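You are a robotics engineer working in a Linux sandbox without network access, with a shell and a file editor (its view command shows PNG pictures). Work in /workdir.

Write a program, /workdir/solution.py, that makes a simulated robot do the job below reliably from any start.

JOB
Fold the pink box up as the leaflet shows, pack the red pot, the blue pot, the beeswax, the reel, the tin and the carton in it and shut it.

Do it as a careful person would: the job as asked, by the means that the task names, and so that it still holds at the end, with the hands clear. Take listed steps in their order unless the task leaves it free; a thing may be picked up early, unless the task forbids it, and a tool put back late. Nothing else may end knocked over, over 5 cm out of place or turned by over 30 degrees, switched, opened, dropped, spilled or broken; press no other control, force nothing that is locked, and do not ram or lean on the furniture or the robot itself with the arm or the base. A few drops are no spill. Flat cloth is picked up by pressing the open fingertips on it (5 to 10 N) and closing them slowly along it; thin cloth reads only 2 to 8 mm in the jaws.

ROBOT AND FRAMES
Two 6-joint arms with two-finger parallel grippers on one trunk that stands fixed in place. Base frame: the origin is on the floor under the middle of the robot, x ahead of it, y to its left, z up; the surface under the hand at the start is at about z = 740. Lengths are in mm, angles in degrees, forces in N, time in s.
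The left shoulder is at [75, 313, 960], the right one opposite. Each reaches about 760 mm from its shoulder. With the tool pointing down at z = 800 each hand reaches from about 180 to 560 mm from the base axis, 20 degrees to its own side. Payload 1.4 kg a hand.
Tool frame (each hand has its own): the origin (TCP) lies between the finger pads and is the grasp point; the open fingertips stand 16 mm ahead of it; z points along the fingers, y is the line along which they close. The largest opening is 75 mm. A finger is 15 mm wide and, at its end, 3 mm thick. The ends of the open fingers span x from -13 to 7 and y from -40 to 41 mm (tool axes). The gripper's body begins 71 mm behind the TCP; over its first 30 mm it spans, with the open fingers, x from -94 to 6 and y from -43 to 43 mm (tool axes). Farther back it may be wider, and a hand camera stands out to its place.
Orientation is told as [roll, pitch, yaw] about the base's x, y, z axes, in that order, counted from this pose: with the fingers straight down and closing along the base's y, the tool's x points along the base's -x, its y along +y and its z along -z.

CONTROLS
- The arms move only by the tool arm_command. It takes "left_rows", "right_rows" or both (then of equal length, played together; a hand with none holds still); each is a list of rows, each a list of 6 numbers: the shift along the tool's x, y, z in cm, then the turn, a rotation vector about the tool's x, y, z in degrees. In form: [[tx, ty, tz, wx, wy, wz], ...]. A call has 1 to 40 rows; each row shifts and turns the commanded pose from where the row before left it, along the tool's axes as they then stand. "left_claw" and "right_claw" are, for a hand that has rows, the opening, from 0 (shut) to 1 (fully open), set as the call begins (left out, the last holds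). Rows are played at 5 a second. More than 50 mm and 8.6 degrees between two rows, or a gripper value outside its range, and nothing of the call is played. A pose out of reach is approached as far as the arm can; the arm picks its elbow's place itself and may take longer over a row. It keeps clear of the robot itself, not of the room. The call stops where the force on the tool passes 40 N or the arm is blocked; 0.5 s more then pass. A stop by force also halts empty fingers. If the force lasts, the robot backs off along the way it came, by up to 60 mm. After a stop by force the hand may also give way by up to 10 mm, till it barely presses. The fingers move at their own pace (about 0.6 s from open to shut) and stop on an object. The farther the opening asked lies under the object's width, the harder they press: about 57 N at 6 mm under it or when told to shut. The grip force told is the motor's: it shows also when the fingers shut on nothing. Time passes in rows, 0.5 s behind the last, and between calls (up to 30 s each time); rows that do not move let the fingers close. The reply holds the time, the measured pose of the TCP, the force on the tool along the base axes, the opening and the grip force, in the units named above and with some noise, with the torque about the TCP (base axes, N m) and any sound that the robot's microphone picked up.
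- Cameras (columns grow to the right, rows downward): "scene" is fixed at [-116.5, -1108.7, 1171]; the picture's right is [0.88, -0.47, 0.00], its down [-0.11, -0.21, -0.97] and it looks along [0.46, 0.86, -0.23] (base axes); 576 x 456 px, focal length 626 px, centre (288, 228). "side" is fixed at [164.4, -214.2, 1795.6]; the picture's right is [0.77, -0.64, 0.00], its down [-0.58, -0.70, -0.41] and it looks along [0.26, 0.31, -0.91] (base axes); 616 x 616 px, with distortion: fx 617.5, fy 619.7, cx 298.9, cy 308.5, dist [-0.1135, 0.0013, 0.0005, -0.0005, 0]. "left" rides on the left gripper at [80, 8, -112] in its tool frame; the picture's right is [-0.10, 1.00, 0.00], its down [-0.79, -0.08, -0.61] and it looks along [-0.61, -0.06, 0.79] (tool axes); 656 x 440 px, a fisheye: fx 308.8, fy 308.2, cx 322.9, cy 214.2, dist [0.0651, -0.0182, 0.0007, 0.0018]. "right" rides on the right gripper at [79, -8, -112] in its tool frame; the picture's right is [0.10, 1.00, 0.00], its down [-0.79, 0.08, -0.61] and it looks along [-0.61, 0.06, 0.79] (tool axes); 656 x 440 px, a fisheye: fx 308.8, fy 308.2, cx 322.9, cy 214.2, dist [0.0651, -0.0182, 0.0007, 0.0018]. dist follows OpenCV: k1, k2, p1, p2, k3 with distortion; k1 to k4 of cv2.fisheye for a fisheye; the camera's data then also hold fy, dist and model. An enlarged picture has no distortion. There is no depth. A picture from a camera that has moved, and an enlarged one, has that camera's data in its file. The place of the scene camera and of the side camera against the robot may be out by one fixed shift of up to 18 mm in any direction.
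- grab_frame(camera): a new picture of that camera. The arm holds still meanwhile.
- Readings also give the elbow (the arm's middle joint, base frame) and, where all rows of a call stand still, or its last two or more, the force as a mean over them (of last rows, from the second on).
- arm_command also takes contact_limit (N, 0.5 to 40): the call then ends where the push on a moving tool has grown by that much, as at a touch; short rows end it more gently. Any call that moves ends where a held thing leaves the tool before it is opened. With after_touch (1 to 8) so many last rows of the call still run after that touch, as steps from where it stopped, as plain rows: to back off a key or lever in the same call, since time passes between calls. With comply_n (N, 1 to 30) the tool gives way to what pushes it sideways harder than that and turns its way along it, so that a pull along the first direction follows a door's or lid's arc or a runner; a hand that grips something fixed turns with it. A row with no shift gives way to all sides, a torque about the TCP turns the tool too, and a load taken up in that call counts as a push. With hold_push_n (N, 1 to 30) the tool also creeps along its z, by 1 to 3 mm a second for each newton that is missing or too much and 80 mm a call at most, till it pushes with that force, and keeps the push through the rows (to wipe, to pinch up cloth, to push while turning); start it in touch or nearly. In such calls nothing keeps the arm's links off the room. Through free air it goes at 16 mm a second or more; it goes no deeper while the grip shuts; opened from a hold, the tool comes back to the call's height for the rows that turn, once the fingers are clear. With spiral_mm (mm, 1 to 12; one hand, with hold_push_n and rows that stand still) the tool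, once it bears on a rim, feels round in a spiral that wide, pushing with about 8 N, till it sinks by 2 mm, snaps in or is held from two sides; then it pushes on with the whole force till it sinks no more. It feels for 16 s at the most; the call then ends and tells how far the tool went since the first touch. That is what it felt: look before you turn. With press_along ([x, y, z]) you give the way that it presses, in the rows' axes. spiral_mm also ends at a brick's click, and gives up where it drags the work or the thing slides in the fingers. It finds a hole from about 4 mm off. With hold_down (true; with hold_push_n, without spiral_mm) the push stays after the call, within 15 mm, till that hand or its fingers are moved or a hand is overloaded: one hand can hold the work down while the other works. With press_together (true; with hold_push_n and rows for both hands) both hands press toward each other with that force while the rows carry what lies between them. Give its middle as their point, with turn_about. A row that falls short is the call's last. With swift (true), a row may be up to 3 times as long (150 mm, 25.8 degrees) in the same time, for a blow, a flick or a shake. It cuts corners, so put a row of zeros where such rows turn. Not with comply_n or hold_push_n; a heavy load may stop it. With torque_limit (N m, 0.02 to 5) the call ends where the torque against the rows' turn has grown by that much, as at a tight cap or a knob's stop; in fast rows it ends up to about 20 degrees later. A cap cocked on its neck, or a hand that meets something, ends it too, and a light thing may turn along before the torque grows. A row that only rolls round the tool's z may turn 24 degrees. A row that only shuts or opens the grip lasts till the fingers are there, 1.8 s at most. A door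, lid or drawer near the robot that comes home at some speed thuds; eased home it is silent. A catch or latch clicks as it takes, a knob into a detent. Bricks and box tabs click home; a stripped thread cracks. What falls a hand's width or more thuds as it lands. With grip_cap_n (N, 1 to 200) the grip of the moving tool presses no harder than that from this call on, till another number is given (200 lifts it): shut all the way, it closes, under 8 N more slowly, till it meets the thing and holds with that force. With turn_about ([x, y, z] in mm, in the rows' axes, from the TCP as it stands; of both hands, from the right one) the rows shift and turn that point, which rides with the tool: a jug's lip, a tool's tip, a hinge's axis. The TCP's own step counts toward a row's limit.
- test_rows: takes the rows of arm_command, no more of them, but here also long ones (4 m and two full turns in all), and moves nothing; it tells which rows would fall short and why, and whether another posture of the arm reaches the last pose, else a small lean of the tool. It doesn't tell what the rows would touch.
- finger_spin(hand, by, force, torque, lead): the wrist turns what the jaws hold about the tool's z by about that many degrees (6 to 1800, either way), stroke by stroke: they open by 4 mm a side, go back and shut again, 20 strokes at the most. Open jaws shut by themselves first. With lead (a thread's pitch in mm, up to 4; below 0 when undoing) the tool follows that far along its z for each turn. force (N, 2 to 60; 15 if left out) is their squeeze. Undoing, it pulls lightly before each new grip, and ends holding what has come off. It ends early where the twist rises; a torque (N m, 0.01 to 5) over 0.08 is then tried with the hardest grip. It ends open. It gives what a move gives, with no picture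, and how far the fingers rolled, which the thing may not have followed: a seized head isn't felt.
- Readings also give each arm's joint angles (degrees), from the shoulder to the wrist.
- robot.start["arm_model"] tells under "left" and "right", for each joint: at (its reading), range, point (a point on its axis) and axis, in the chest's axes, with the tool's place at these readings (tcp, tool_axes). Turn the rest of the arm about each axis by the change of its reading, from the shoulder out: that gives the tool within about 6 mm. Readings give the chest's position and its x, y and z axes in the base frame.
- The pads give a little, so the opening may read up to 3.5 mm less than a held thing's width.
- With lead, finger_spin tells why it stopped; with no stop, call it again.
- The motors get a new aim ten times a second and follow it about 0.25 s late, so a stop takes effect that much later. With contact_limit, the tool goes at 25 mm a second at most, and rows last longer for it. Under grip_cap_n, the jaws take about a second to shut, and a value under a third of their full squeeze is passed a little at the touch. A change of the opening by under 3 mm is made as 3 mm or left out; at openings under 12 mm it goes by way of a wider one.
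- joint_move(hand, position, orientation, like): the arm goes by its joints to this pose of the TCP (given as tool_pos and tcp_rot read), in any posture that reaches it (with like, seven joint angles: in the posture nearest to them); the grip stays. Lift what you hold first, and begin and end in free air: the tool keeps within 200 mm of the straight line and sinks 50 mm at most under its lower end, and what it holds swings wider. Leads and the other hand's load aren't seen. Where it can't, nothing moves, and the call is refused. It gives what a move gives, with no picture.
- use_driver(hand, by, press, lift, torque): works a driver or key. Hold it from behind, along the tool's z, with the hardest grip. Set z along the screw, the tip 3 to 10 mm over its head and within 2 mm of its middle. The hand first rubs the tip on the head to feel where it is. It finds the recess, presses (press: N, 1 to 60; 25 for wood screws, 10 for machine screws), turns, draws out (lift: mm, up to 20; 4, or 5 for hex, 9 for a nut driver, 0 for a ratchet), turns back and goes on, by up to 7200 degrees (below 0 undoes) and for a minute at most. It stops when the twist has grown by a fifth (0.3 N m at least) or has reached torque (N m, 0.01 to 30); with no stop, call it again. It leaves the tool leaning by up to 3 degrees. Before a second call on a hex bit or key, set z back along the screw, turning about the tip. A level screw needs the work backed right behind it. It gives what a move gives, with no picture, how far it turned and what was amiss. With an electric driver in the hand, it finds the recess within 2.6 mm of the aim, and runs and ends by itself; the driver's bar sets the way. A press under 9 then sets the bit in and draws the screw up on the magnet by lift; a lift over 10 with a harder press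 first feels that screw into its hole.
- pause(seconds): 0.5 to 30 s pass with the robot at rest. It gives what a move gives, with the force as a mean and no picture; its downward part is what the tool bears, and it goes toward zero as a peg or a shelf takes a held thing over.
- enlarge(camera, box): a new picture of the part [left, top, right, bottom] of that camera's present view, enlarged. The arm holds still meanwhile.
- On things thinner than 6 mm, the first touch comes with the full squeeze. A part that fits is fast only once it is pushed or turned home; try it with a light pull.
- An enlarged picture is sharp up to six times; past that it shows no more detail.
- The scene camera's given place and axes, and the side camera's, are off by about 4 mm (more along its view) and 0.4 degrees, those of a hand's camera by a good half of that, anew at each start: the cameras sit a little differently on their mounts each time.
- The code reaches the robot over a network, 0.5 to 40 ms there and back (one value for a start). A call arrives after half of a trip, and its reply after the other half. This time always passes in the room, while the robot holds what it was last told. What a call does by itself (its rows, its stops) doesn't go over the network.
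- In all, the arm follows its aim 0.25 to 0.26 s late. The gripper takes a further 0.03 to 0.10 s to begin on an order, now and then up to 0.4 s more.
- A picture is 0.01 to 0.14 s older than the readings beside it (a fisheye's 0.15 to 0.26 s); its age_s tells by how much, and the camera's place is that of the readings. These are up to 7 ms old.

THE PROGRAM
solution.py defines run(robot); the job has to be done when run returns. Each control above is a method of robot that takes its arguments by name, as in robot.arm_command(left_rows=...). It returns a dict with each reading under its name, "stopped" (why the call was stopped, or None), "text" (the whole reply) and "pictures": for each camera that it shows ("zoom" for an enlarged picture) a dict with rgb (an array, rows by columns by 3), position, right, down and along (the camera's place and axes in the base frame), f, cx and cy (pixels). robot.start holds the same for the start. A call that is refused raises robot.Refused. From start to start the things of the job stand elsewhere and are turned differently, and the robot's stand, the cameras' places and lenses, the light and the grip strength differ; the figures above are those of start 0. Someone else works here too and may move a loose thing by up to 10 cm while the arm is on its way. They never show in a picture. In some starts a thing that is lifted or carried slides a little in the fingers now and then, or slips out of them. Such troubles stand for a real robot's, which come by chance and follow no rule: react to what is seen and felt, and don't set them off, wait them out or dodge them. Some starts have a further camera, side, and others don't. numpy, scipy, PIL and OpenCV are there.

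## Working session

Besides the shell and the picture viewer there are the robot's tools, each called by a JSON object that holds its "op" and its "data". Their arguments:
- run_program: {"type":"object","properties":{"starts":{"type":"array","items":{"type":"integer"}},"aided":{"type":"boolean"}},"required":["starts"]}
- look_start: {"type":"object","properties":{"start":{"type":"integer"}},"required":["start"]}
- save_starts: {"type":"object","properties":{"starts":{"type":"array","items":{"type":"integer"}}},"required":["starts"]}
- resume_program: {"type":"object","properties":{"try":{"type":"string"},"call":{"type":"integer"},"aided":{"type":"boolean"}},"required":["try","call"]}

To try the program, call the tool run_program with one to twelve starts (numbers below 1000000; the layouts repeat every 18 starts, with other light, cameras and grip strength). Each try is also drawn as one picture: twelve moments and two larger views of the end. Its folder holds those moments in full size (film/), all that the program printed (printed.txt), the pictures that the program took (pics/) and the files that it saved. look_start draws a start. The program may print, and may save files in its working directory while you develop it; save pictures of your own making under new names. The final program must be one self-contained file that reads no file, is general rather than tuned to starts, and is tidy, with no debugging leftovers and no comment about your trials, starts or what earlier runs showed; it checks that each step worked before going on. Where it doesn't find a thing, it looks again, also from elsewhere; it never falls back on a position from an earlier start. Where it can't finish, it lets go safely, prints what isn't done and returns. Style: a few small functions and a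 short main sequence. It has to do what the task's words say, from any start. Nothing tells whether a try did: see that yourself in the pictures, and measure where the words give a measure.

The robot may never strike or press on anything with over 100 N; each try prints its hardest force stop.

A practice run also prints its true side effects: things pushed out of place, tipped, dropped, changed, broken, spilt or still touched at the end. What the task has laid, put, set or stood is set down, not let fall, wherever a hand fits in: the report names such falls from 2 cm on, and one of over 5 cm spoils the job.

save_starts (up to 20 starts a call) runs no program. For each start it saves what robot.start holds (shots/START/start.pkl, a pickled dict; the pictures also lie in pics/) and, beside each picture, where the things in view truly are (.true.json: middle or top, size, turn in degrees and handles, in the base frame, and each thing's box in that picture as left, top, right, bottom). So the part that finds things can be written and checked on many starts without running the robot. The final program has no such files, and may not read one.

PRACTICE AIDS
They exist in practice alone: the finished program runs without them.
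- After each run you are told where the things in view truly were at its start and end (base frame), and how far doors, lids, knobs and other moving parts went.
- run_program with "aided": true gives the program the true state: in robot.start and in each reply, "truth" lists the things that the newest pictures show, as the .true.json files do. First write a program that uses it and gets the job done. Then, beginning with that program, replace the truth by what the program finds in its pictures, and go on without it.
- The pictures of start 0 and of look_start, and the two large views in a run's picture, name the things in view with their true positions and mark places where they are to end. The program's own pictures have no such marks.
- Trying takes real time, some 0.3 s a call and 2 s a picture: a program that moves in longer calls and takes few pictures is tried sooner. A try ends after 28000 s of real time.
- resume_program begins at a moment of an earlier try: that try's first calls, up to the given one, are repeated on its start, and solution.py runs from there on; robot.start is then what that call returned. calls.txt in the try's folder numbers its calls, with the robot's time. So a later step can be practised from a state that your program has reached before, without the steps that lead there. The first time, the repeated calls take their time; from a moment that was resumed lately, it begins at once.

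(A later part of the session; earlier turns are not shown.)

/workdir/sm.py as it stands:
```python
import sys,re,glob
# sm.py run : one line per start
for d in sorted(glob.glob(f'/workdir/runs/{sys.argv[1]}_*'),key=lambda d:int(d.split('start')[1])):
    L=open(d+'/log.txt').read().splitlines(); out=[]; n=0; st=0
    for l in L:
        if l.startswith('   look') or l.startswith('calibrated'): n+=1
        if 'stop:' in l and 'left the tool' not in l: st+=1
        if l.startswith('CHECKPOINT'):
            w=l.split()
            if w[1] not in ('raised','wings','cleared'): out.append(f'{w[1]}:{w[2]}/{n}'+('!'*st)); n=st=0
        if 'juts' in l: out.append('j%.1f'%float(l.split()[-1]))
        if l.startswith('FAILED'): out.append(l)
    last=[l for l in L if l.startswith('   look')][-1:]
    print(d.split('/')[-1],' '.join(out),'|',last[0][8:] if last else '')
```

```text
truly, at the start (base frame, mm): pink box middle [288.0, -92.0, 741.0], turned 17.0 degrees; red pot middle [436.0, 96.0, 751.0], turned 14.0 degrees; pink box inside top [287.0, -91.0, 743.0], turned 17.0 degrees; blue pot middle [499.0, -81.0, 751.0], turned -133.0 degrees; beeswax middle [481.0, -156.0, 749.0], turned 38.0 degrees; reel middle [466.0, 20.0, 750.0], turned -159.0 degrees; tin middle [560.0, 40.0, 749.0], turned 65.0 degrees; carton middle [500.0, -267.0, 750.0], turned 54.0 degrees; pink box front wall middle [318.0, -194.0, 741.0], turned to -0.0 degrees (shut 90.0, open 0.0); pink box wall top middle [326.0, -220.0, 741.0], turned to -0.0 degrees (shut 90.0, open 0.0); pink box inner wall middle [334.0, -246.0, 741.0], turned to 0.0 degrees (shut 90.0, open 0.0); pink box right front ear middle [415.0, -167.0, 741.0], turned to -0.0 degrees (shut 90.0, open 0.0); pink box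 left front ear middle [222.0, -224.0, 741.0], turned to -0.0 degrees (shut 90.0, open 0.0); pink box right side middle [384.0, -64.0, 741.0], turned to -0.0 degrees (shut 90.0, open 0.0); pink box left side middle [191.0, -121.0, 741.0], turned to -0.0 degrees (shut 90.0, open 0.0); pink box lid middle [229.0, 105.0, 741.0], turned to 0.0 degrees (shut 90.0, open 0.0)
truly, at the end (base frame, mm): pink box middle [387.0, -33.0, 741.0], turned -1.0 degrees; red pot middle [419.0, 16.0, 754.0], turned 56.0 degrees; pink box inside top [387.0, -32.0, 743.0], turned -1.0 degrees; blue pot middle [361.0, 17.0, 754.0], turned -69.0 degrees; beeswax middle [359.0, -23.0, 752.0], turned 116.0 degrees; reel middle [416.0, -28.0, 753.0], turned -109.0 degrees; tin middle [424.0, -70.0, 752.0], turned 104.0 degrees; carton middle [364.0, -68.0, 753.0], turned 180.0 degrees; pink box lid middle [387.0, -26.0, 787.0], turned to 94.5 degrees (shut 90.0, open 0.0); pink box left lid wing middle [316.0, -28.0, 768.0], turned to 93.5 degrees (shut 90.0, open 0.0); pink box left side middle [310.0, -32.0, 766.0], turned to 89.8 degrees (shut 90.0, open 0.0); pink box wall top middle [386.0, -112.0, 790.0], turned to 85.6 degrees (shut 90.0, open 0.0); purple t-shirt middle [347.0, 519.0, 765.0], its own corners (two of the hem, then the upper outer ends) [[280.0, 517.0, 742.0], [346.0, 494.0, 767.0], [324.0, 599.0, 741.0], [326.0, 441.0, 741.0]], the middle of its top edge [417.0, 591.0, 741.0], 20% lying open; pink box left back ear middle [339.0, 46.0, 766.0], turned to 89.6 degrees (shut 90.0, open 0.0); pink box left front ear middle [338.0, -111.0, 766.0], turned to 89.6 degrees (shut 90.0, open 0.0); pink box back wall middle [389.0, 49.0, 766.0], turned to 87.5 degrees (shut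 90.0, open 0.0)
truly, parts that move: pink box front wall turns from 90 (shut) to 0 (open) degrees: -0 at the start, -0.3 to 90.6 on the way, 89.4 at the end; pink box wall top turns from 90 (shut) to 0 (open) degrees: -0 at the start, -1 to 97.7 on the way, 85.6 at the end; pink box inner wall turns from 90 (shut) to 0 (open) degrees: 0 at the start, 0 to 111.7 on the way, 93.6 at the end; pink box right front ear turns from 90 (shut) to 0 (open) degrees: -0 at the start, -38.3 to 172.1 on the way, 89.6 at the end; pink box left front ear turns from 90 (shut) to 0 (open) degrees: -0 at the start, -78.8 to 172.1 on the way, 89.6 at the end; pink box right side turns from 90 (shut) to 0 (open) degrees: -0 at the start, -0 to 149.2 on the way, 89.2 at the end; pink box left side turns from 90 (shut) to 0 (open) degrees: -0 at the start, -0 to 161.3 on the way, 89.8 at the end; pink box lid turns from 90 (shut) to 0 (open) degrees: 0 at the start, -0.3 to 94.5 on the way, 94.5 at the end

start 69: the program ran to its end; ended at 1401 s after 742 calls; force stops 0; side effects: none; picture: runs/091_start69/film.png
truly, at the start (base frame, mm): pink box middle [404.0, 57.0, 741.0], turned 10.0 degrees; red pot middle [595.0, -12.0, 751.0], turned 144.0 degrees; pink box inside top [404.0, 58.0, 743.0], turned 10.0 degrees; blue pot middle [632.0, 244.0, 751.0], turned -16.0 degrees; beeswax middle [653.0, -191.0, 749.0], turned 149.0 degrees; reel middle [719.0, 375.0, 750.0], turned -98.0 degrees; tin middle [609.0, -107.0, 749.0], turned 29.0 degrees; carton middle [610.0, 83.0, 750.0], turned 93.0 degrees; pink box left back ear middle [287.0, 142.0, 741.0], turned to 0.0 degrees (shut 90.0, open 0.0); pink box left lid wing middle [278.0, 246.0, 741.0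], turned to 0.0 degrees (shut 90.0, open 0.0); teal peg bar middle [436.0, -528.0, 753.0], turned -87.0 degrees; pink box back wall middle [385.0, 161.0, 741.0], turned to -0.0 degrees (shut 90.0, open 0.0); pink box lid middle [367.0, 259.0, 741.0], turned to 0.0 degrees (shut 90.0, open 0.0); pink box left side middle [305.0, 38.0, 741.0], turned to -0.0 degrees (shut 90.0, open 0.0); pink peg bar middle [486.0, -532.0, 753.0], turned 88.0 degrees; pink box lid flap middle [350.0, 354.0, 741.0], turned to 0.0 degrees (shut 90.0, open 0.0)
truly, at the end (base frame, mm): pink box middle [391.0, -32.0, 741.0], turned -3.0 degrees; red pot middle [425.0, 19.0, 754.0], turned -157.0 degrees; pink box inside top [392.0, -31.0, 743.0], turned -3.0 degrees; blue pot middle [368.0, 22.0, 754.0], turned -38.0 degrees; beeswax middle [363.0, -20.0, 752.0], turned -129.0 degrees; reel middle [417.0, -24.0, 753.0], turned -67.0 degrees; tin middle [426.0, -65.0, 752.0], turned 96.0 degrees; carton middle [367.0, -60.0, 753.0], turned 176.0 degrees; pink box lid middle [392.0, -25.0, 787.0], turned to 94.6 degrees (shut 90.0, open 0.0); pink box left lid wing middle [322.0, -23.0, 768.0], turned to 95.3 degrees (shut 90.0, open 0.0); pink box left side middle [315.0, -28.0, 766.0], turned to 89.6 degrees (shut 90.0, open 0.0); pink box wall top middle [387.0, -111.0, 790.0], turned to 87.5 degrees (shut 90.0, open 0.0); pink box left back ear middle [347.0, 49.0, 766.0], turned to 89.4 degrees (shut 90.0, open 0.0); pink box left front ear middle [339.0, -108.0, 766.0], turned to 89.6 degrees (shut 90.0, open 0.0); pink box back wall middle [396.0, 50.0, 766.0], turned to 87.6 degrees (shut 90.0, open 0.0); pink box inner wall middle [387.0, -107.0, 766.0], turned to 92.1 degrees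 (shut 90.0, open 0.0)
truly, parts that move: pink box left back ear turns from 90 (shut) to 0 (open) degrees: 0 at the start, -75.5 to 172.1 on the way, 89.4 at the end; pink box left lid wing turns from 90 (shut) to 0 (open) degrees: 0 at the start, 0 to 172 on the way, 95.3 at the end; pink box back wall turns from 90 (shut) to 0 (open) degrees: -0 at the start, -0.2 to 90.6 on the way, 87.6 at the end; pink box lid turns from 90 (shut) to 0 (open) degrees: 0 at the start, -0.4 to 94.6 on the way, 94.6 at the end; pink box left side turns from 90 (shut) to 0 (open) degrees: -0 at the start, -0 to 160.6 on the way, 89.6 at the end; pink box lid flap turns from 90 (shut) to 0 (open) degrees: 0 at the start, 0 to 116.8 on the way, 84.5 at the end; pink box left front ear turns from 90 (shut) to 0 (open) degrees: -0 at the start, -75.5 to 172.1 on the way, 89.6 at the end; pink box front wall turns from 90 (shut) to 0 (open) degrees: -0 at the start, -0.3 to 90.6 on the way, 89.4 at the end

start 71: the program ran to its end; ended at 1287 s after 684 calls; force stops 0; side effects: none; picture: runs/091_start71/film.png
truly, at the start (base frame, mm): pink box middle [349.0, -269.0, 741.0], turned 24.0 degrees; red pot middle [406.0, 26.0, 751.0], turned -104.0 degrees; pink box inside top [348.0, -267.0, 743.0], turned 24.0 degrees; blue pot middle [499.0, -97.0, 751.0], turned 158.0 degrees; beeswax middle [435.0, -55.0, 749.0], turned 82.0 degrees; reel middle [482.0, 64.0, 750.0], turned -45.0 degrees; tin middle [568.0, -268.0, 749.0], turned -70.0 degrees; carton middle [557.0, -331.0, 750.0], turned 164.0 degrees; pink box front wall middle [391.0, -366.0, 741.0], turned to -0.0 degrees (shut 90.0, open 0.0); pink box left front ear middle [300.0,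 -408.0, 741.0], turned to -0.0 degrees (shut 90.0, open 0.0); pink box wall top middle [402.0, -391.0, 741.0], turned to -0.0 degrees (shut 90.0, open 0.0); pink box left side middle [257.0, -309.0, 741.0], turned to -0.0 degrees (shut 90.0, open 0.0); pink box inner wall middle [413.0, -415.0, 741.0], turned to -0.0 degrees (shut 90.0, open 0.0); purple t-shirt middle [347.0, 519.0, 765.0], its own corners (two of the hem, then the upper outer ends) [[280.0, 517.0, 742.0], [346.0, 494.0, 767.0], [324.0, 599.0, 741.0], [326.0, 441.0, 741.0]], the middle of its top edge [417.0, 591.0, 741.0], 20% lying open; pink box right front ear middle [484.0, -327.0, 741.0], turned to -0.0 degrees (shut 90.0, open 0.0); pink box right side middle [441.0, -228.0, 741.0], turned to -0.0 degrees (shut 90.0, open 0.0)
truly, at the end (base frame, mm): pink box middle [385.0, -24.0, 741.0], turned -1.0 degrees; red pot middle [418.0, 26.0, 754.0], turned -59.0 degrees; pink box inside top [385.0, -22.0, 743.0], turned -1.0 degrees; blue pot middle [361.0, 29.0, 754.0], turned -137.0 degrees; beeswax middle [353.0, -13.0, 752.0], turned 131.0 degrees; reel middle [413.0, -18.0, 753.0], turned -5.0 degrees; tin middle [423.0, -61.0, 752.0], turned 15.0 degrees; carton middle [360.0, -52.0, 753.0], turned 179.0 degrees; pink box lid middle [385.0, -17.0, 786.0], turned to 94.9 degrees (shut 90.0, open 0.0); pink box left lid wing middle [313.0, -18.0, 768.0], turned to 92.0 degrees (shut 90.0, open 0.0); purple t-shirt middle [347.0, 519.0, 765.0], its own corners (two of the hem, then the upper outer ends) [[280.0, 517.0, 742.0], [346.0, 494.0, 767.0], [324.0, 599.0, 741.0], [326.0, 441.0, 741.0]], the middle of its top edge [417.0, 591.0, 741.0], 20% lying open; pink box left side middle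 [308.0, -22.0, 766.0], turned to 89.8 degrees (shut 90.0, open 0.0); pink box wall top middle [383.0, -102.0, 790.0], turned to 86.5 degrees (shut 90.0, open 0.0); pink box left back ear middle [337.0, 56.0, 766.0], turned to 89.4 degrees (shut 90.0, open 0.0); pink box left front ear middle [336.0, -101.0, 766.0], turned to 89.6 degrees (shut 90.0, open 0.0); pink box back wall middle [386.0, 59.0, 766.0], turned to 87.5 degrees (shut 90.0, open 0.0)
truly, parts that move: pink box front wall turns from 90 (shut) to 0 (open) degrees: -0 at the start, -0.3 to 90.6 on the way, 89.4 at the end; pink box left front ear turns from 90 (shut) to 0 (open) degrees: -0 at the start, -78.1 to 172.1 on the way, 89.6 at the end; pink box wall top turns from 90 (shut) to 0 (open) degrees: -0 at the start, -0.5 to 97.5 on the way, 86.5 at the end; pink box left side turns from 90 (shut) to 0 (open) degrees: -0 at the start, -0 to 161 on the way, 89.8 at the end; pink box inner wall turns from 90 (shut) to 0 (open) degrees: -0 at the start, -0 to 101.8 on the way, 92.7 at the end; pink box right front ear turns from 90 (shut) to 0 (open) degrees: -0 at the start, -37.7 to 172.1 on the way, 89.6 at the end; pink box right side turns from 90 (shut) to 0 (open) degrees: -0 at the start, -0 to 149 on the way, 89.1 at the end; pink box right lid wing turns from 90 (shut) to 0 (open) degrees: 0 at the start, 0 to 172 on the way, 94.3 at the end
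```

```bash
cd /workdir && cat mk.sh && ls dev && wc -l dev/* && python3 sm.py 091 | head -80
```

```text
#!/bin/bash
# mk.sh [upto] [run checkpoint]
cd /workdir/dev; cat a_base.py b_arm.py c_box.py c2_find.py c5_fit.py d_dev.py c3_cal.py c4_goods.py d2_look.py f_sk.py g_lid.py h_pack.py z_main.py > ../solution.py
if [ -n "$2" ]; then F="('$2', '$3')"; else F=None; fi
printf "\n\nUPTO, FROM = '${1:-done}', $F\n" >> ../solution.py
[ -n "$4" ] && cat "$4" >> ../solution.py
python3 -m py_compile ../solution.py
a_base.py
b_arm.py
base.py
bot0.py
c2_find.py
c3_cal.py
c4_goods.py
c5_fit.py
c_box.py
cal1.py
cam.py
d2_look.py
d_dev.py
dry.py
e1.py
e2.py
e3.py
e4.py
e5.py
e6.py
e7.py
e8.py
f_sk.py
f_sk_old.py
f_sk_v2.py
fit0.py
g_lid.py
h_pack.py
off.py
z_main.py
   116 dev/a_base.py
   234 dev/b_arm.py
    79 dev/base.py
    31 dev/bot0.py
    31 dev/c2_find.py
    54 dev/c3_cal.py
   113 dev/c4_goods.py
    78 dev/c5_fit.py
   160 dev/c_box.py
    37 dev/cal1.py
    34 dev/cam.py
    13 dev/d2_look.py
   101 dev/d_dev.py
    48 dev/dry.py
    23 dev/e1.py
    24 dev/e2.py
    39 dev/e3.py
    60 dev/e4.py
    31 dev/e5.py
    81 dev/e6.py
     3 dev/e7.py
    33 dev/e8.py
   388 dev/f_sk.py
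   298 dev/f_sk_old.py
   330 dev/f_sk_v2.py
    70 dev/fit0.py
   192 dev/g_lid.py
   267 dev/h_pack.py
    35 dev/off.py
    73 dev/z_main.py
  3076 total
091_start54 found:47/1 laid:112/1 sides:211/8 fears:258/4 bears:304/4 tray:358/4 edges:464/8 gathered:539/5 open:569/2 packed:659/6 j-0.0 done:718/1 | 87 t=1369 wrong=0.080 (387,-41,-5) (389,-43,741,-6,0) lid=93.3/95
091_start55 found:47/1 laid:124/2 sides:236/9 fears:283/4 bears:329/4 tray:386/4 edges:528/11 gathered:609/6 open:639/2 packed:729/6 j-0.3 done:782/1 | 102 t=1450 wrong=0.104 (384,-41,-5) (382,-35,741,-4,0) lid=92.9/95
091_start58 found:47/1 laid:85/1 sides:159/6 fears:206/4 bears:252/4 tray:314/4 edges:421/8 gathered:466/3 open:496/2 packed:601/7 j-0.4 done:659/1 | 80 t=1251 wrong=0.097 (387,-34,-2) (379,-33,741,-2,0) lid=92.5/95
091_start61 found:47/1 laid:80/1 sides:197/9 fears:244/4 bears:290/4 tray:344/4 edges:476/10 gathered:594/10 open:624/2 packed:714/6 j-0.1 done:768/1 | 100 t=1473 wrong=0.091 (376,-42,-2) (389,-41,741,-1,0) lid=93.1/95
091_start62 found:47/1 laid:165/2 sides:239/6 fears:286/4 bears:332/4 tray:386/4 edges:518/10 gathered:549/2 open:579/2 packed:669/6 j0.1 done:724/1 | 93 t=1362 wrong=0.101 (390,-29,0) (383,-30,741,0,0) lid=92.1/95
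091_start63 found:47/1 laid:118/1 sides:230/9 fears:284/4 bears:330/4 tray:384/4 edges:500/9 gathered:545/3 open:575/2 packed:665/6 j0.1 done:724/1 | 85 t=1360 wrong=0.112 (378,-29,-4) (389,-30,741,-3,0) lid=92.9/94
091_start64 found:47/1 laid:94/1 sides:233/11 fears:272/3 bears:318/4 tray:376/4 edges:496/9 gathered:541/3 open:571/2 packed:696/9 j-0.0 done:754/1 | 90 t=1415 wrong=0.089 (396,-50,-0) (395,-48,741,0,0) lid=95.6/95
091_start65 found:47/1 laid:183/2 sides:282/8 fears:329/4 bears:375/4 tray:432/4 edges:552/9 gathered:566/1 open:596/2 packed:701/7 j-0.2 done:760/1 | 95 t=1415 wrong=0.097 (373,-40,-7) (383,-40,741,-7,0) lid=89.7/95
091_start66 found:47/1 laid:145/1 sides:244/8 fears:291/4 bears:337/4 tray:394/4 edges:524/10 gathered:539/1 open:569/2 packed:674/7 j0.1 done:727/1 | 85 t=1368 wrong=0.087 (373,-49,-4) (376,-54,741,-4,0) lid=92.3/95
091_start68 found:47/1 laid:139/1 sides:227/7 fears:274/4 bears:320/4 tray:382/4 edges:497/9 gathered:512/1 open:542/2 packed:632/6 j0.1 done:688/1 | 81 t=1288 wrong=0.080 (389,-30,-1) (387,-33,741,-1,0) lid=93.1/94
091_start69 found:47/1 laid:82/1 sides:199/9 fears:246/4 bears:292/4 tray:346/4 edges:479/10 gathered:563/6 open:593/2 packed:683/6 j-0.1 done:742/1 | 89 t=1401 wrong=0.100 (384,-36,-3) (391,-32,741,-3,0) lid=93.3/95
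091_start71 found:47/1 laid:134/1 sides:221/7 fears:268/4 bears:314/4 tray:369/4! edges:490/9 gathered:505/1 open:535/2 packed:625/6 j0.2 done:684/1 | 80 t=1287 wrong=0.096 (377,-19,-1) (385,-24,741,-1,0) lid=93.0/95
```

```bash
cd /workdir && cp -r dev dev_bak_091 && cat dev/a_base.py dev/b_arm.py
```

```text
import re
from itertools import islice, product

import numpy as np
import cv2
from scipy.optimize import least_squares
from scipy.spatial.transform import Rotation as Rot

HANDS = ('left', 'right')
DOWN = np.diag([-1.0, 1.0, -1.0])
TABLE = 740.0
TIP = 16.0
U, V, UP = np.eye(3)


class Failed(Exception):
    pass


def rotv(v):
    return cv2.Rodrigues(np.radians(np.asarray(v, float)))[0]


def vec(R):
    return np.degrees(Rot.from_matrix(R).as_rotvec())


def unit(v):
    return np.asarray(v, float) / np.linalg.norm(v)


def pose(p, R=np.eye(3)):
    T = np.eye(4)
    T[:3, :3], T[:3, 3] = R, p
    return T


def inv(T):
    return pose(-T[:3, :3].T @ T[:3, 3], T[:3, :3].T)


def apply(T, X):
    return np.asarray(X, float) @ T[:3, :3].T + T[:3, 3]


def about(point, v):
    R = rotv(v)
    return pose(point - R @ point, R)


def flat_pose(x, y, yaw):
    return pose([x, y, TABLE], rotv([0, 0, yaw]))


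def rpy(r, p, y):
    return Rot.from_euler('xyz', [r, p, y], degrees=True).as_matrix() @ DOWN


def blend(A, B, t):
    return pose(A[:3, 3] + t * (B[:3, 3] - A[:3, 3]), A[:3, :3] @ rotv(t * vec(A[:3, :3].T @ B[:3, :3])))


def gap(A, B):
    return np.linalg.norm(A[:3, 3] - B[:3, 3]), np.linalg.norm(vec(A[:3, :3].T @ B[:3, :3]))


def read_pose(r, h):
    return pose(r[h + '_tool_pos'], rpy(*r[h + '_tcp_rot']))


def cam_pose(pic):
    return pose(pic['position'], Rot.from_matrix(np.array([pic['right'], pic['down'], pic['along']]).T).as_matrix())


def project(pic, c):
    """Pixels of points given in the camera's frame."""
    x, y, z = c[..., 0], c[..., 1], c[..., 2]
    k = pic.get('dist')
    if pic.get('model') == 'fisheye':
        r = np.hypot(x, y) + 1e-9
        t = np.arctan2(r, z)
        s = t * (1 + t**2 * (k[0] + t**2 * (k[1] + t**2 * (k[2] + t**2 * k[3])))) / r
    else:
        s = 1 / np.maximum(z, 1.0)
        if k is not None:
            r2 = np.minimum((x * x + y * y) * s * s, 1.5)
            s = s * (1 + r2 * (k[0] + r2 * k[1]))
    return np.stack([pic['f'] * x * s + pic['cx'], pic.get('fy', pic['f']) * y * s + pic['cy']], -1)


def tool_at(tip, line, up, camera):
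    """The tool's pose from the place between its fingertips, its closing line, the way up its fingers and its camera's side."""
    z = -unit(up)
    y = unit(line - z * np.dot(line, z))
    y = y * np.sign(np.cross(y, z) @ camera)
    return pose(np.asarray(tip) - TIP * z, np.array([np.cross(y, z), y, z]).T)


def sin(a):
    return np.sin(np.radians(a))


def cos(a):
    return np.cos(np.radians(a))


def turned(a, b, angle):
    return a * cos(angle) + b * sin(angle)


def heading(angle):
    return turned(U, V, angle)


def bearing(d):
    return np.degrees(np.arctan2(d[1], d[0]))


REAL = [0, 1, 3, 4, 5, 6]
LAG = np.array([0.15, 0.85, 0.55, 0.4, 0.42, 0.4])
STIFF = np.array([70, 70, 70, 11, 11, 10.0])
NO_PUSH = np.zeros(6)
PALE = np.array([1.06, 1, 0.91])


class Arm:
    """One arm: its chain of joints, its calibration and the command it follows."""

    def __init__(self, start, name):
        m, chest = start['arm_model'][name], np.array(start['chest position'])
        self.name = name
        self.q0 = np.array(m['at'])[REAL]
        self.lo, self.hi = np.array(m['range'])[REAL].T
        self.points = np.array(m['point'])[REAL] + chest
        self.axes = np.array([unit(a) for a in np.array(m['axis'])[REAL]])
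        self.T0 = pose(np.array(m['tcp']) + chest, Rot.from_matrix(np.array(m['tool_axes']).T).as_matrix())
        self.offset, self.seat = np.zeros(6), np.eye(4)
        self.side = 1 if name == 'left' else -1
        self.mount = self.told_mount = inv(read_pose(start, name)) @ cam_pose(start['pictures'][name])
        self.read(start)
        self.resync()

    def chain(self, q):
        T, pts, axs = np.eye(4), np.empty((6, 3)), np.empty((6, 3))
        for i, d in enumerate(q - self.q0):
            pts[i], axs[i] = apply(T, self.points[i]), T[:3, :3] @ self.axes[i]
            T = T @ about(self.points[i], self.axes[i] * d)
        return T @ self.T0, pts, axs

    def solve(self, T, q, margin=0.0):
        q = np.array(q, float)
        for _ in range(30):
            F, pts, axs = self.chain(q)
            e = np.r_[T[:3, 3] - F[:3, 3], 200 * cv2.Rodrigues(T[:3, :3] @ F[:3, :3].T)[0].ravel()]
            if np.linalg.norm(e) < 0.05:
                break
            J = np.vstack([np.cross(axs, F[:3, 3] - pts).T, 200 * axs.T])
            d = np.degrees(J.T @ np.linalg.solve(J @ J.T + 20 * np.eye(6), e))
            q = np.clip(q + d / max(1, np.abs(d).max() / 25), self.lo + margin, self.hi - margin)
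        return q, np.linalg.norm(e)

    def sag(self, q):
        T, pts, axs = self.chain(q)
        lever = np.cross(apply(T, [-35, 0, -100]) - pts, [0, 0, -1])
        return (lever * axs).sum(1) * np.array([0, 0, 0, 0.006, 0.007, 0])

    def true(self, q):
        return self.seat @ self.chain(q + self.offset + self.sag(q))[0]

    def eye(self, q=None):
        return self.true(self.q if q is None else q) @ self.mount

    def joints(self, T, seed, margin=3.0):
        q, err = self.solve(inv(self.seat) @ T, seed + self.offset, margin)
        return q - self.offset - self.sag(q), err

    def posture(self, T, margin=3.0):
        """Joint angles for a pose, however far off it is, or None."""
        out = T[:2, 3] - self.points[0][:2]
        for roll in (0, 75, -75):
            q, err = self.joints(T, np.array([np.degrees(np.arctan2(out[1], out[0])), 45, 85, 50, 90, roll]), margin)
            if err < 1:
                return q

    def eased(self, T):
        """The pose, leaned about the fingertips toward the arm's foot by as little as brings it within reach."""
        tip = apply(T, TIP * UP)
        for lean in range(0, 13, 2):
            leaned = about(tip, lean * unit(np.cross(UP, self.points[0] - tip))) @ T
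            if self.posture(leaned) is not None:
                if lean: print('   eased', self.name, lean, T[:3, 3].round())
                return leaned
        raise Failed(f'the {self.name} hand does not reach {T[:3, 3].round()}')

    def read(self, r):
        self.q = self.solve(read_pose(r, self.name), np.array(r[self.name + '_joint angles'])[REAL], -5)[0]
        self.force = np.array(r.get(self.name + '_mean force', r[self.name + '_wrist_force']))
        self.opening = r[self.name + '_opening']

    def resync(self):
        self.aim, self.lead, self.push, self.adrift = self.q.copy(), np.zeros(6), NO_PUSH, True

    def give(self, q):
        """Degrees that the joints give per newton at the fingertips."""
        T, pts, axs = self.chain(q)
        return np.degrees(np.hstack([np.cross(axs, apply(T, [0, 0, TIP]) - pts), axs]) / 1000 / STIFF[:, None])

    def command(self, aim, lead, push):
        return self.chain(aim + lead + self.give(aim) @ push)[0]

    def bearable(self, q, push):
        """The push, lessened so that the command stays near enough to the tool not to count as blocked."""
        far = gap(self.command(q, 0, push), self.chain(q)[0])[0] if push.any() else 0
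        return push * min(1, 86 / (far + 1e-6))

    @property
    def load(self):
        """The force that the fingertips exert, from how far the joints are held back."""
        G, w = self.give(self.q), 1 / (LAG + 0.2)
        return np.linalg.lstsq(G[:, :3] * w[:, None], (self.aim + G @ self.push - self.q) * w, rcond=None)[0]

    @property
    def now(self):
        return self.true(self.q)

    @property
    def goal(self):
        return self.true(self.aim)

    def rows(self, path):
        """Rows that lead through the joint path, ahead of it by the joints' friction."""
        rows, states, aim, lead = [], [], self.aim, self.lead
        last = self.command(aim, lead, self.push)
        for q, push in path:
            lead = np.clip(lead + 3 * (q - aim), -LAG, LAG)
            aim, T = q, self.command(q, lead, push)
            D, last = inv(last) @ T, T
            rows.append([float(x) for x in np.r_[D[:3, 3] / 10, vec(D[:3, :3])]])
            states.append((aim, lead, push))
        return rows, states


class Bot:
    def __init__(self, robot):
        self.robot, self.reply, self.clicks = robot, robot.start, 0
        self.arms, self.casts = {h: Arm(robot.start, h) for h in HANDS}, {h: [] for h in HANDS}
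        self.hands, self.held, self.carrier = HANDS, None, None
        self.box, self.angles = None, dict.fromkeys([*NAMES, 'roll'], 0.0)
        self.goods, self.shots = goods(), []

    def take(self, reply):
        self.reply = reply
        self.clicks += reply.get('heard', '').count('click')
        for a in self.arms.values():
            a.read(reply)

    def plan(self, ways, step, turn):
        paths = {h: [(self.arms[h].aim, self.arms[h].push)] for h in ways}
        for i in range(max(map(len, ways.values()))):
            legs, n = {}, 1
            for h, way in ways.items():
                w, (q, push) = way[min(i, len(way) - 1)], paths[h][-1]
                B, end = w if isinstance(w, tuple) else (w, NO_PUSH)
                B = B if self.arms[h].joints(B, q)[1] < 3 else self.arms[h].eased(B)
                legs[h] = self.arms[h].true(q), B, push, np.r_[end, NO_PUSH][:6]
                d, a = gap(*legs[h][:2])
                n = max(n, int(np.ceil(max(d / step, a / turn, np.linalg.norm(end[:3] - push[:3]) / 1.5) - 0.05)))
            for h, (A, B, push, end) in legs.items():
                for t in np.arange(1, n + 1) / n:
                    q, err = self.arms[h].joints(blend(A, B, t), paths[h][-1][0])
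                    paths[h].append((q, self.arms[h].bearable(q, push + t * (end - push))))
                if err > 3:
                    raise Failed(f'the {h} hand does not reach {B[:3, 3].round()} ({err:.0f}, {q.round()})')
        return {h: p[1:] for h, p in paths.items()}

    def split(self, paths):
        """The joint paths, with more steps where one would be too long for a row."""
        while True:
            rows = np.array([self.arms[h].rows(p)[0] for h, p in paths.items()])
            parts = np.ceil((np.linalg.norm(rows.reshape(len(rows), -1, 2, 3), axis=3) / [4.9, 8.4]).max((0, 2)) + 1e-6).astype(int)
            if parts.max() == 1:
                return paths
            paths = {h: [(a[0] + (b[0] - a[0]) * t, a[1] + (b[1] - a[1]) * t)
                         for a, b, n in zip([(self.arms[h].aim, self.arms[h].push)] + p, p, parts) for t in np.arange(1, n + 1) / n]
                     for h, p in paths.items()}

    def play(self, paths, hold=0, **options):
        """Play joint paths; False if force or reach stopped them. A stop slackens both arms, so a hand that holds the box presses anew."""
        paths = {h: p + p[-1:] * hold for h, p in paths.items()}
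        while all(paths.values()):
            paths = self.split(paths)
            made = {h: self.arms[h].rows(p[:40]) for h, p in paths.items()}
            r = self.robot.arm_command(**{h + '_rows': rows for h, (rows, _) in made.items()}, **options)
            self.take(r)
            stop, short = r['stopped'] or '', [k for k in r if 'out of reach' in k]
            for h, arm in self.arms.items():
                if stop or any(k.startswith(h) for k in short):
                    arm.resync()
                elif h in made:
                    arm.aim, arm.lead, arm.push = made[h][1][-1]
            if stop or short: print('   stop:', stop[:70], [(k, r[k]) for k in short])
            if stop and self.held and self.held[0] not in paths:
                self.go(**{self.held[0]: (self.arms[self.held[0]].now, self.held[1])})
            slip = re.search(r'row (\d+).*left the tool', stop)
            if (stop or short) and not slip:
                return False
            paths = {h: p[int(slip[1]) if slip else 40:] for h, p in paths.items()}
        return True

    def go(self, step=36, turn=6, **kw):
        ways = {h: kw.pop(h) for h in HANDS if h in kw}
        ways = {h: w if isinstance(w, list) else [w] for h, w in ways.items()}
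        return self.play(self.plan(ways, step, turn), **kw)

    def swing(self, **kw):
        """Through free air, by the joints."""
        ends = {h: self.arms[h].posture(self.arms[h].eased(kw.pop(h))) for h in HANDS if h in kw}
        n = 1
        while True:
            paths = {h: list(np.linspace(self.arms[h].aim, q, n + 1)) for h, q in ends.items()}
            poses = [[self.arms[h].chain(q)[0] for q in p] for h, p in paths.items()]
            worst = max(max(d / 36, a / 6) for p in poses for d, a in map(gap, p, p[1:]))
            if worst <= 1:
                return self.play({h: [(q, NO_PUSH) for q in p[1:]] for h, p in paths.items()}, **kw)
            n = max(n + 1, int(n * worst))

    def anchor(self, h):
        """In free air, make the robot's own command the one that is known here."""
        arm = self.arms[h]
        if arm.adrift:
            T = arm.chain(arm.aim)[0]
            turn = Rot.from_matrix(T[:3, :3] @ DOWN).as_euler('xyz', degrees=True)
            try:
                self.take(self.robot.joint_move(hand=h, position=T[:3, 3].tolist(), orientation=turn.tolist()))
            except self.robot.Refused:
                return
            arm.lead, arm.push, arm.adrift = np.zeros(6), NO_PUSH, False

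    def picture(self, h):
        self.take(self.robot.pause(seconds=0.5))
        self.last = self.robot.grab_frame(camera=h)
        return self.balanced(h, self.last['pictures'][h])

    def balanced(self, h, pic):
        """The picture without its camera's colour cast, which shows on the pale table and walls."""
        pale = pic['rgb'][::4, ::4].reshape(-1, 3) + 1.0
        pale = pale[(pale.mean(1) > 90) & (pale.max(1) < 250) & ~pink(pale)]
        if len(pale) > 1500:
            self.casts[h].append(np.median(pale / pale[:, 1:2], 0))
        return {**pic, 'rgb': np.uint8(np.clip(pic['rgb'] * PALE / np.median(self.casts[h] or [PALE], 0), 0, 255))}
```

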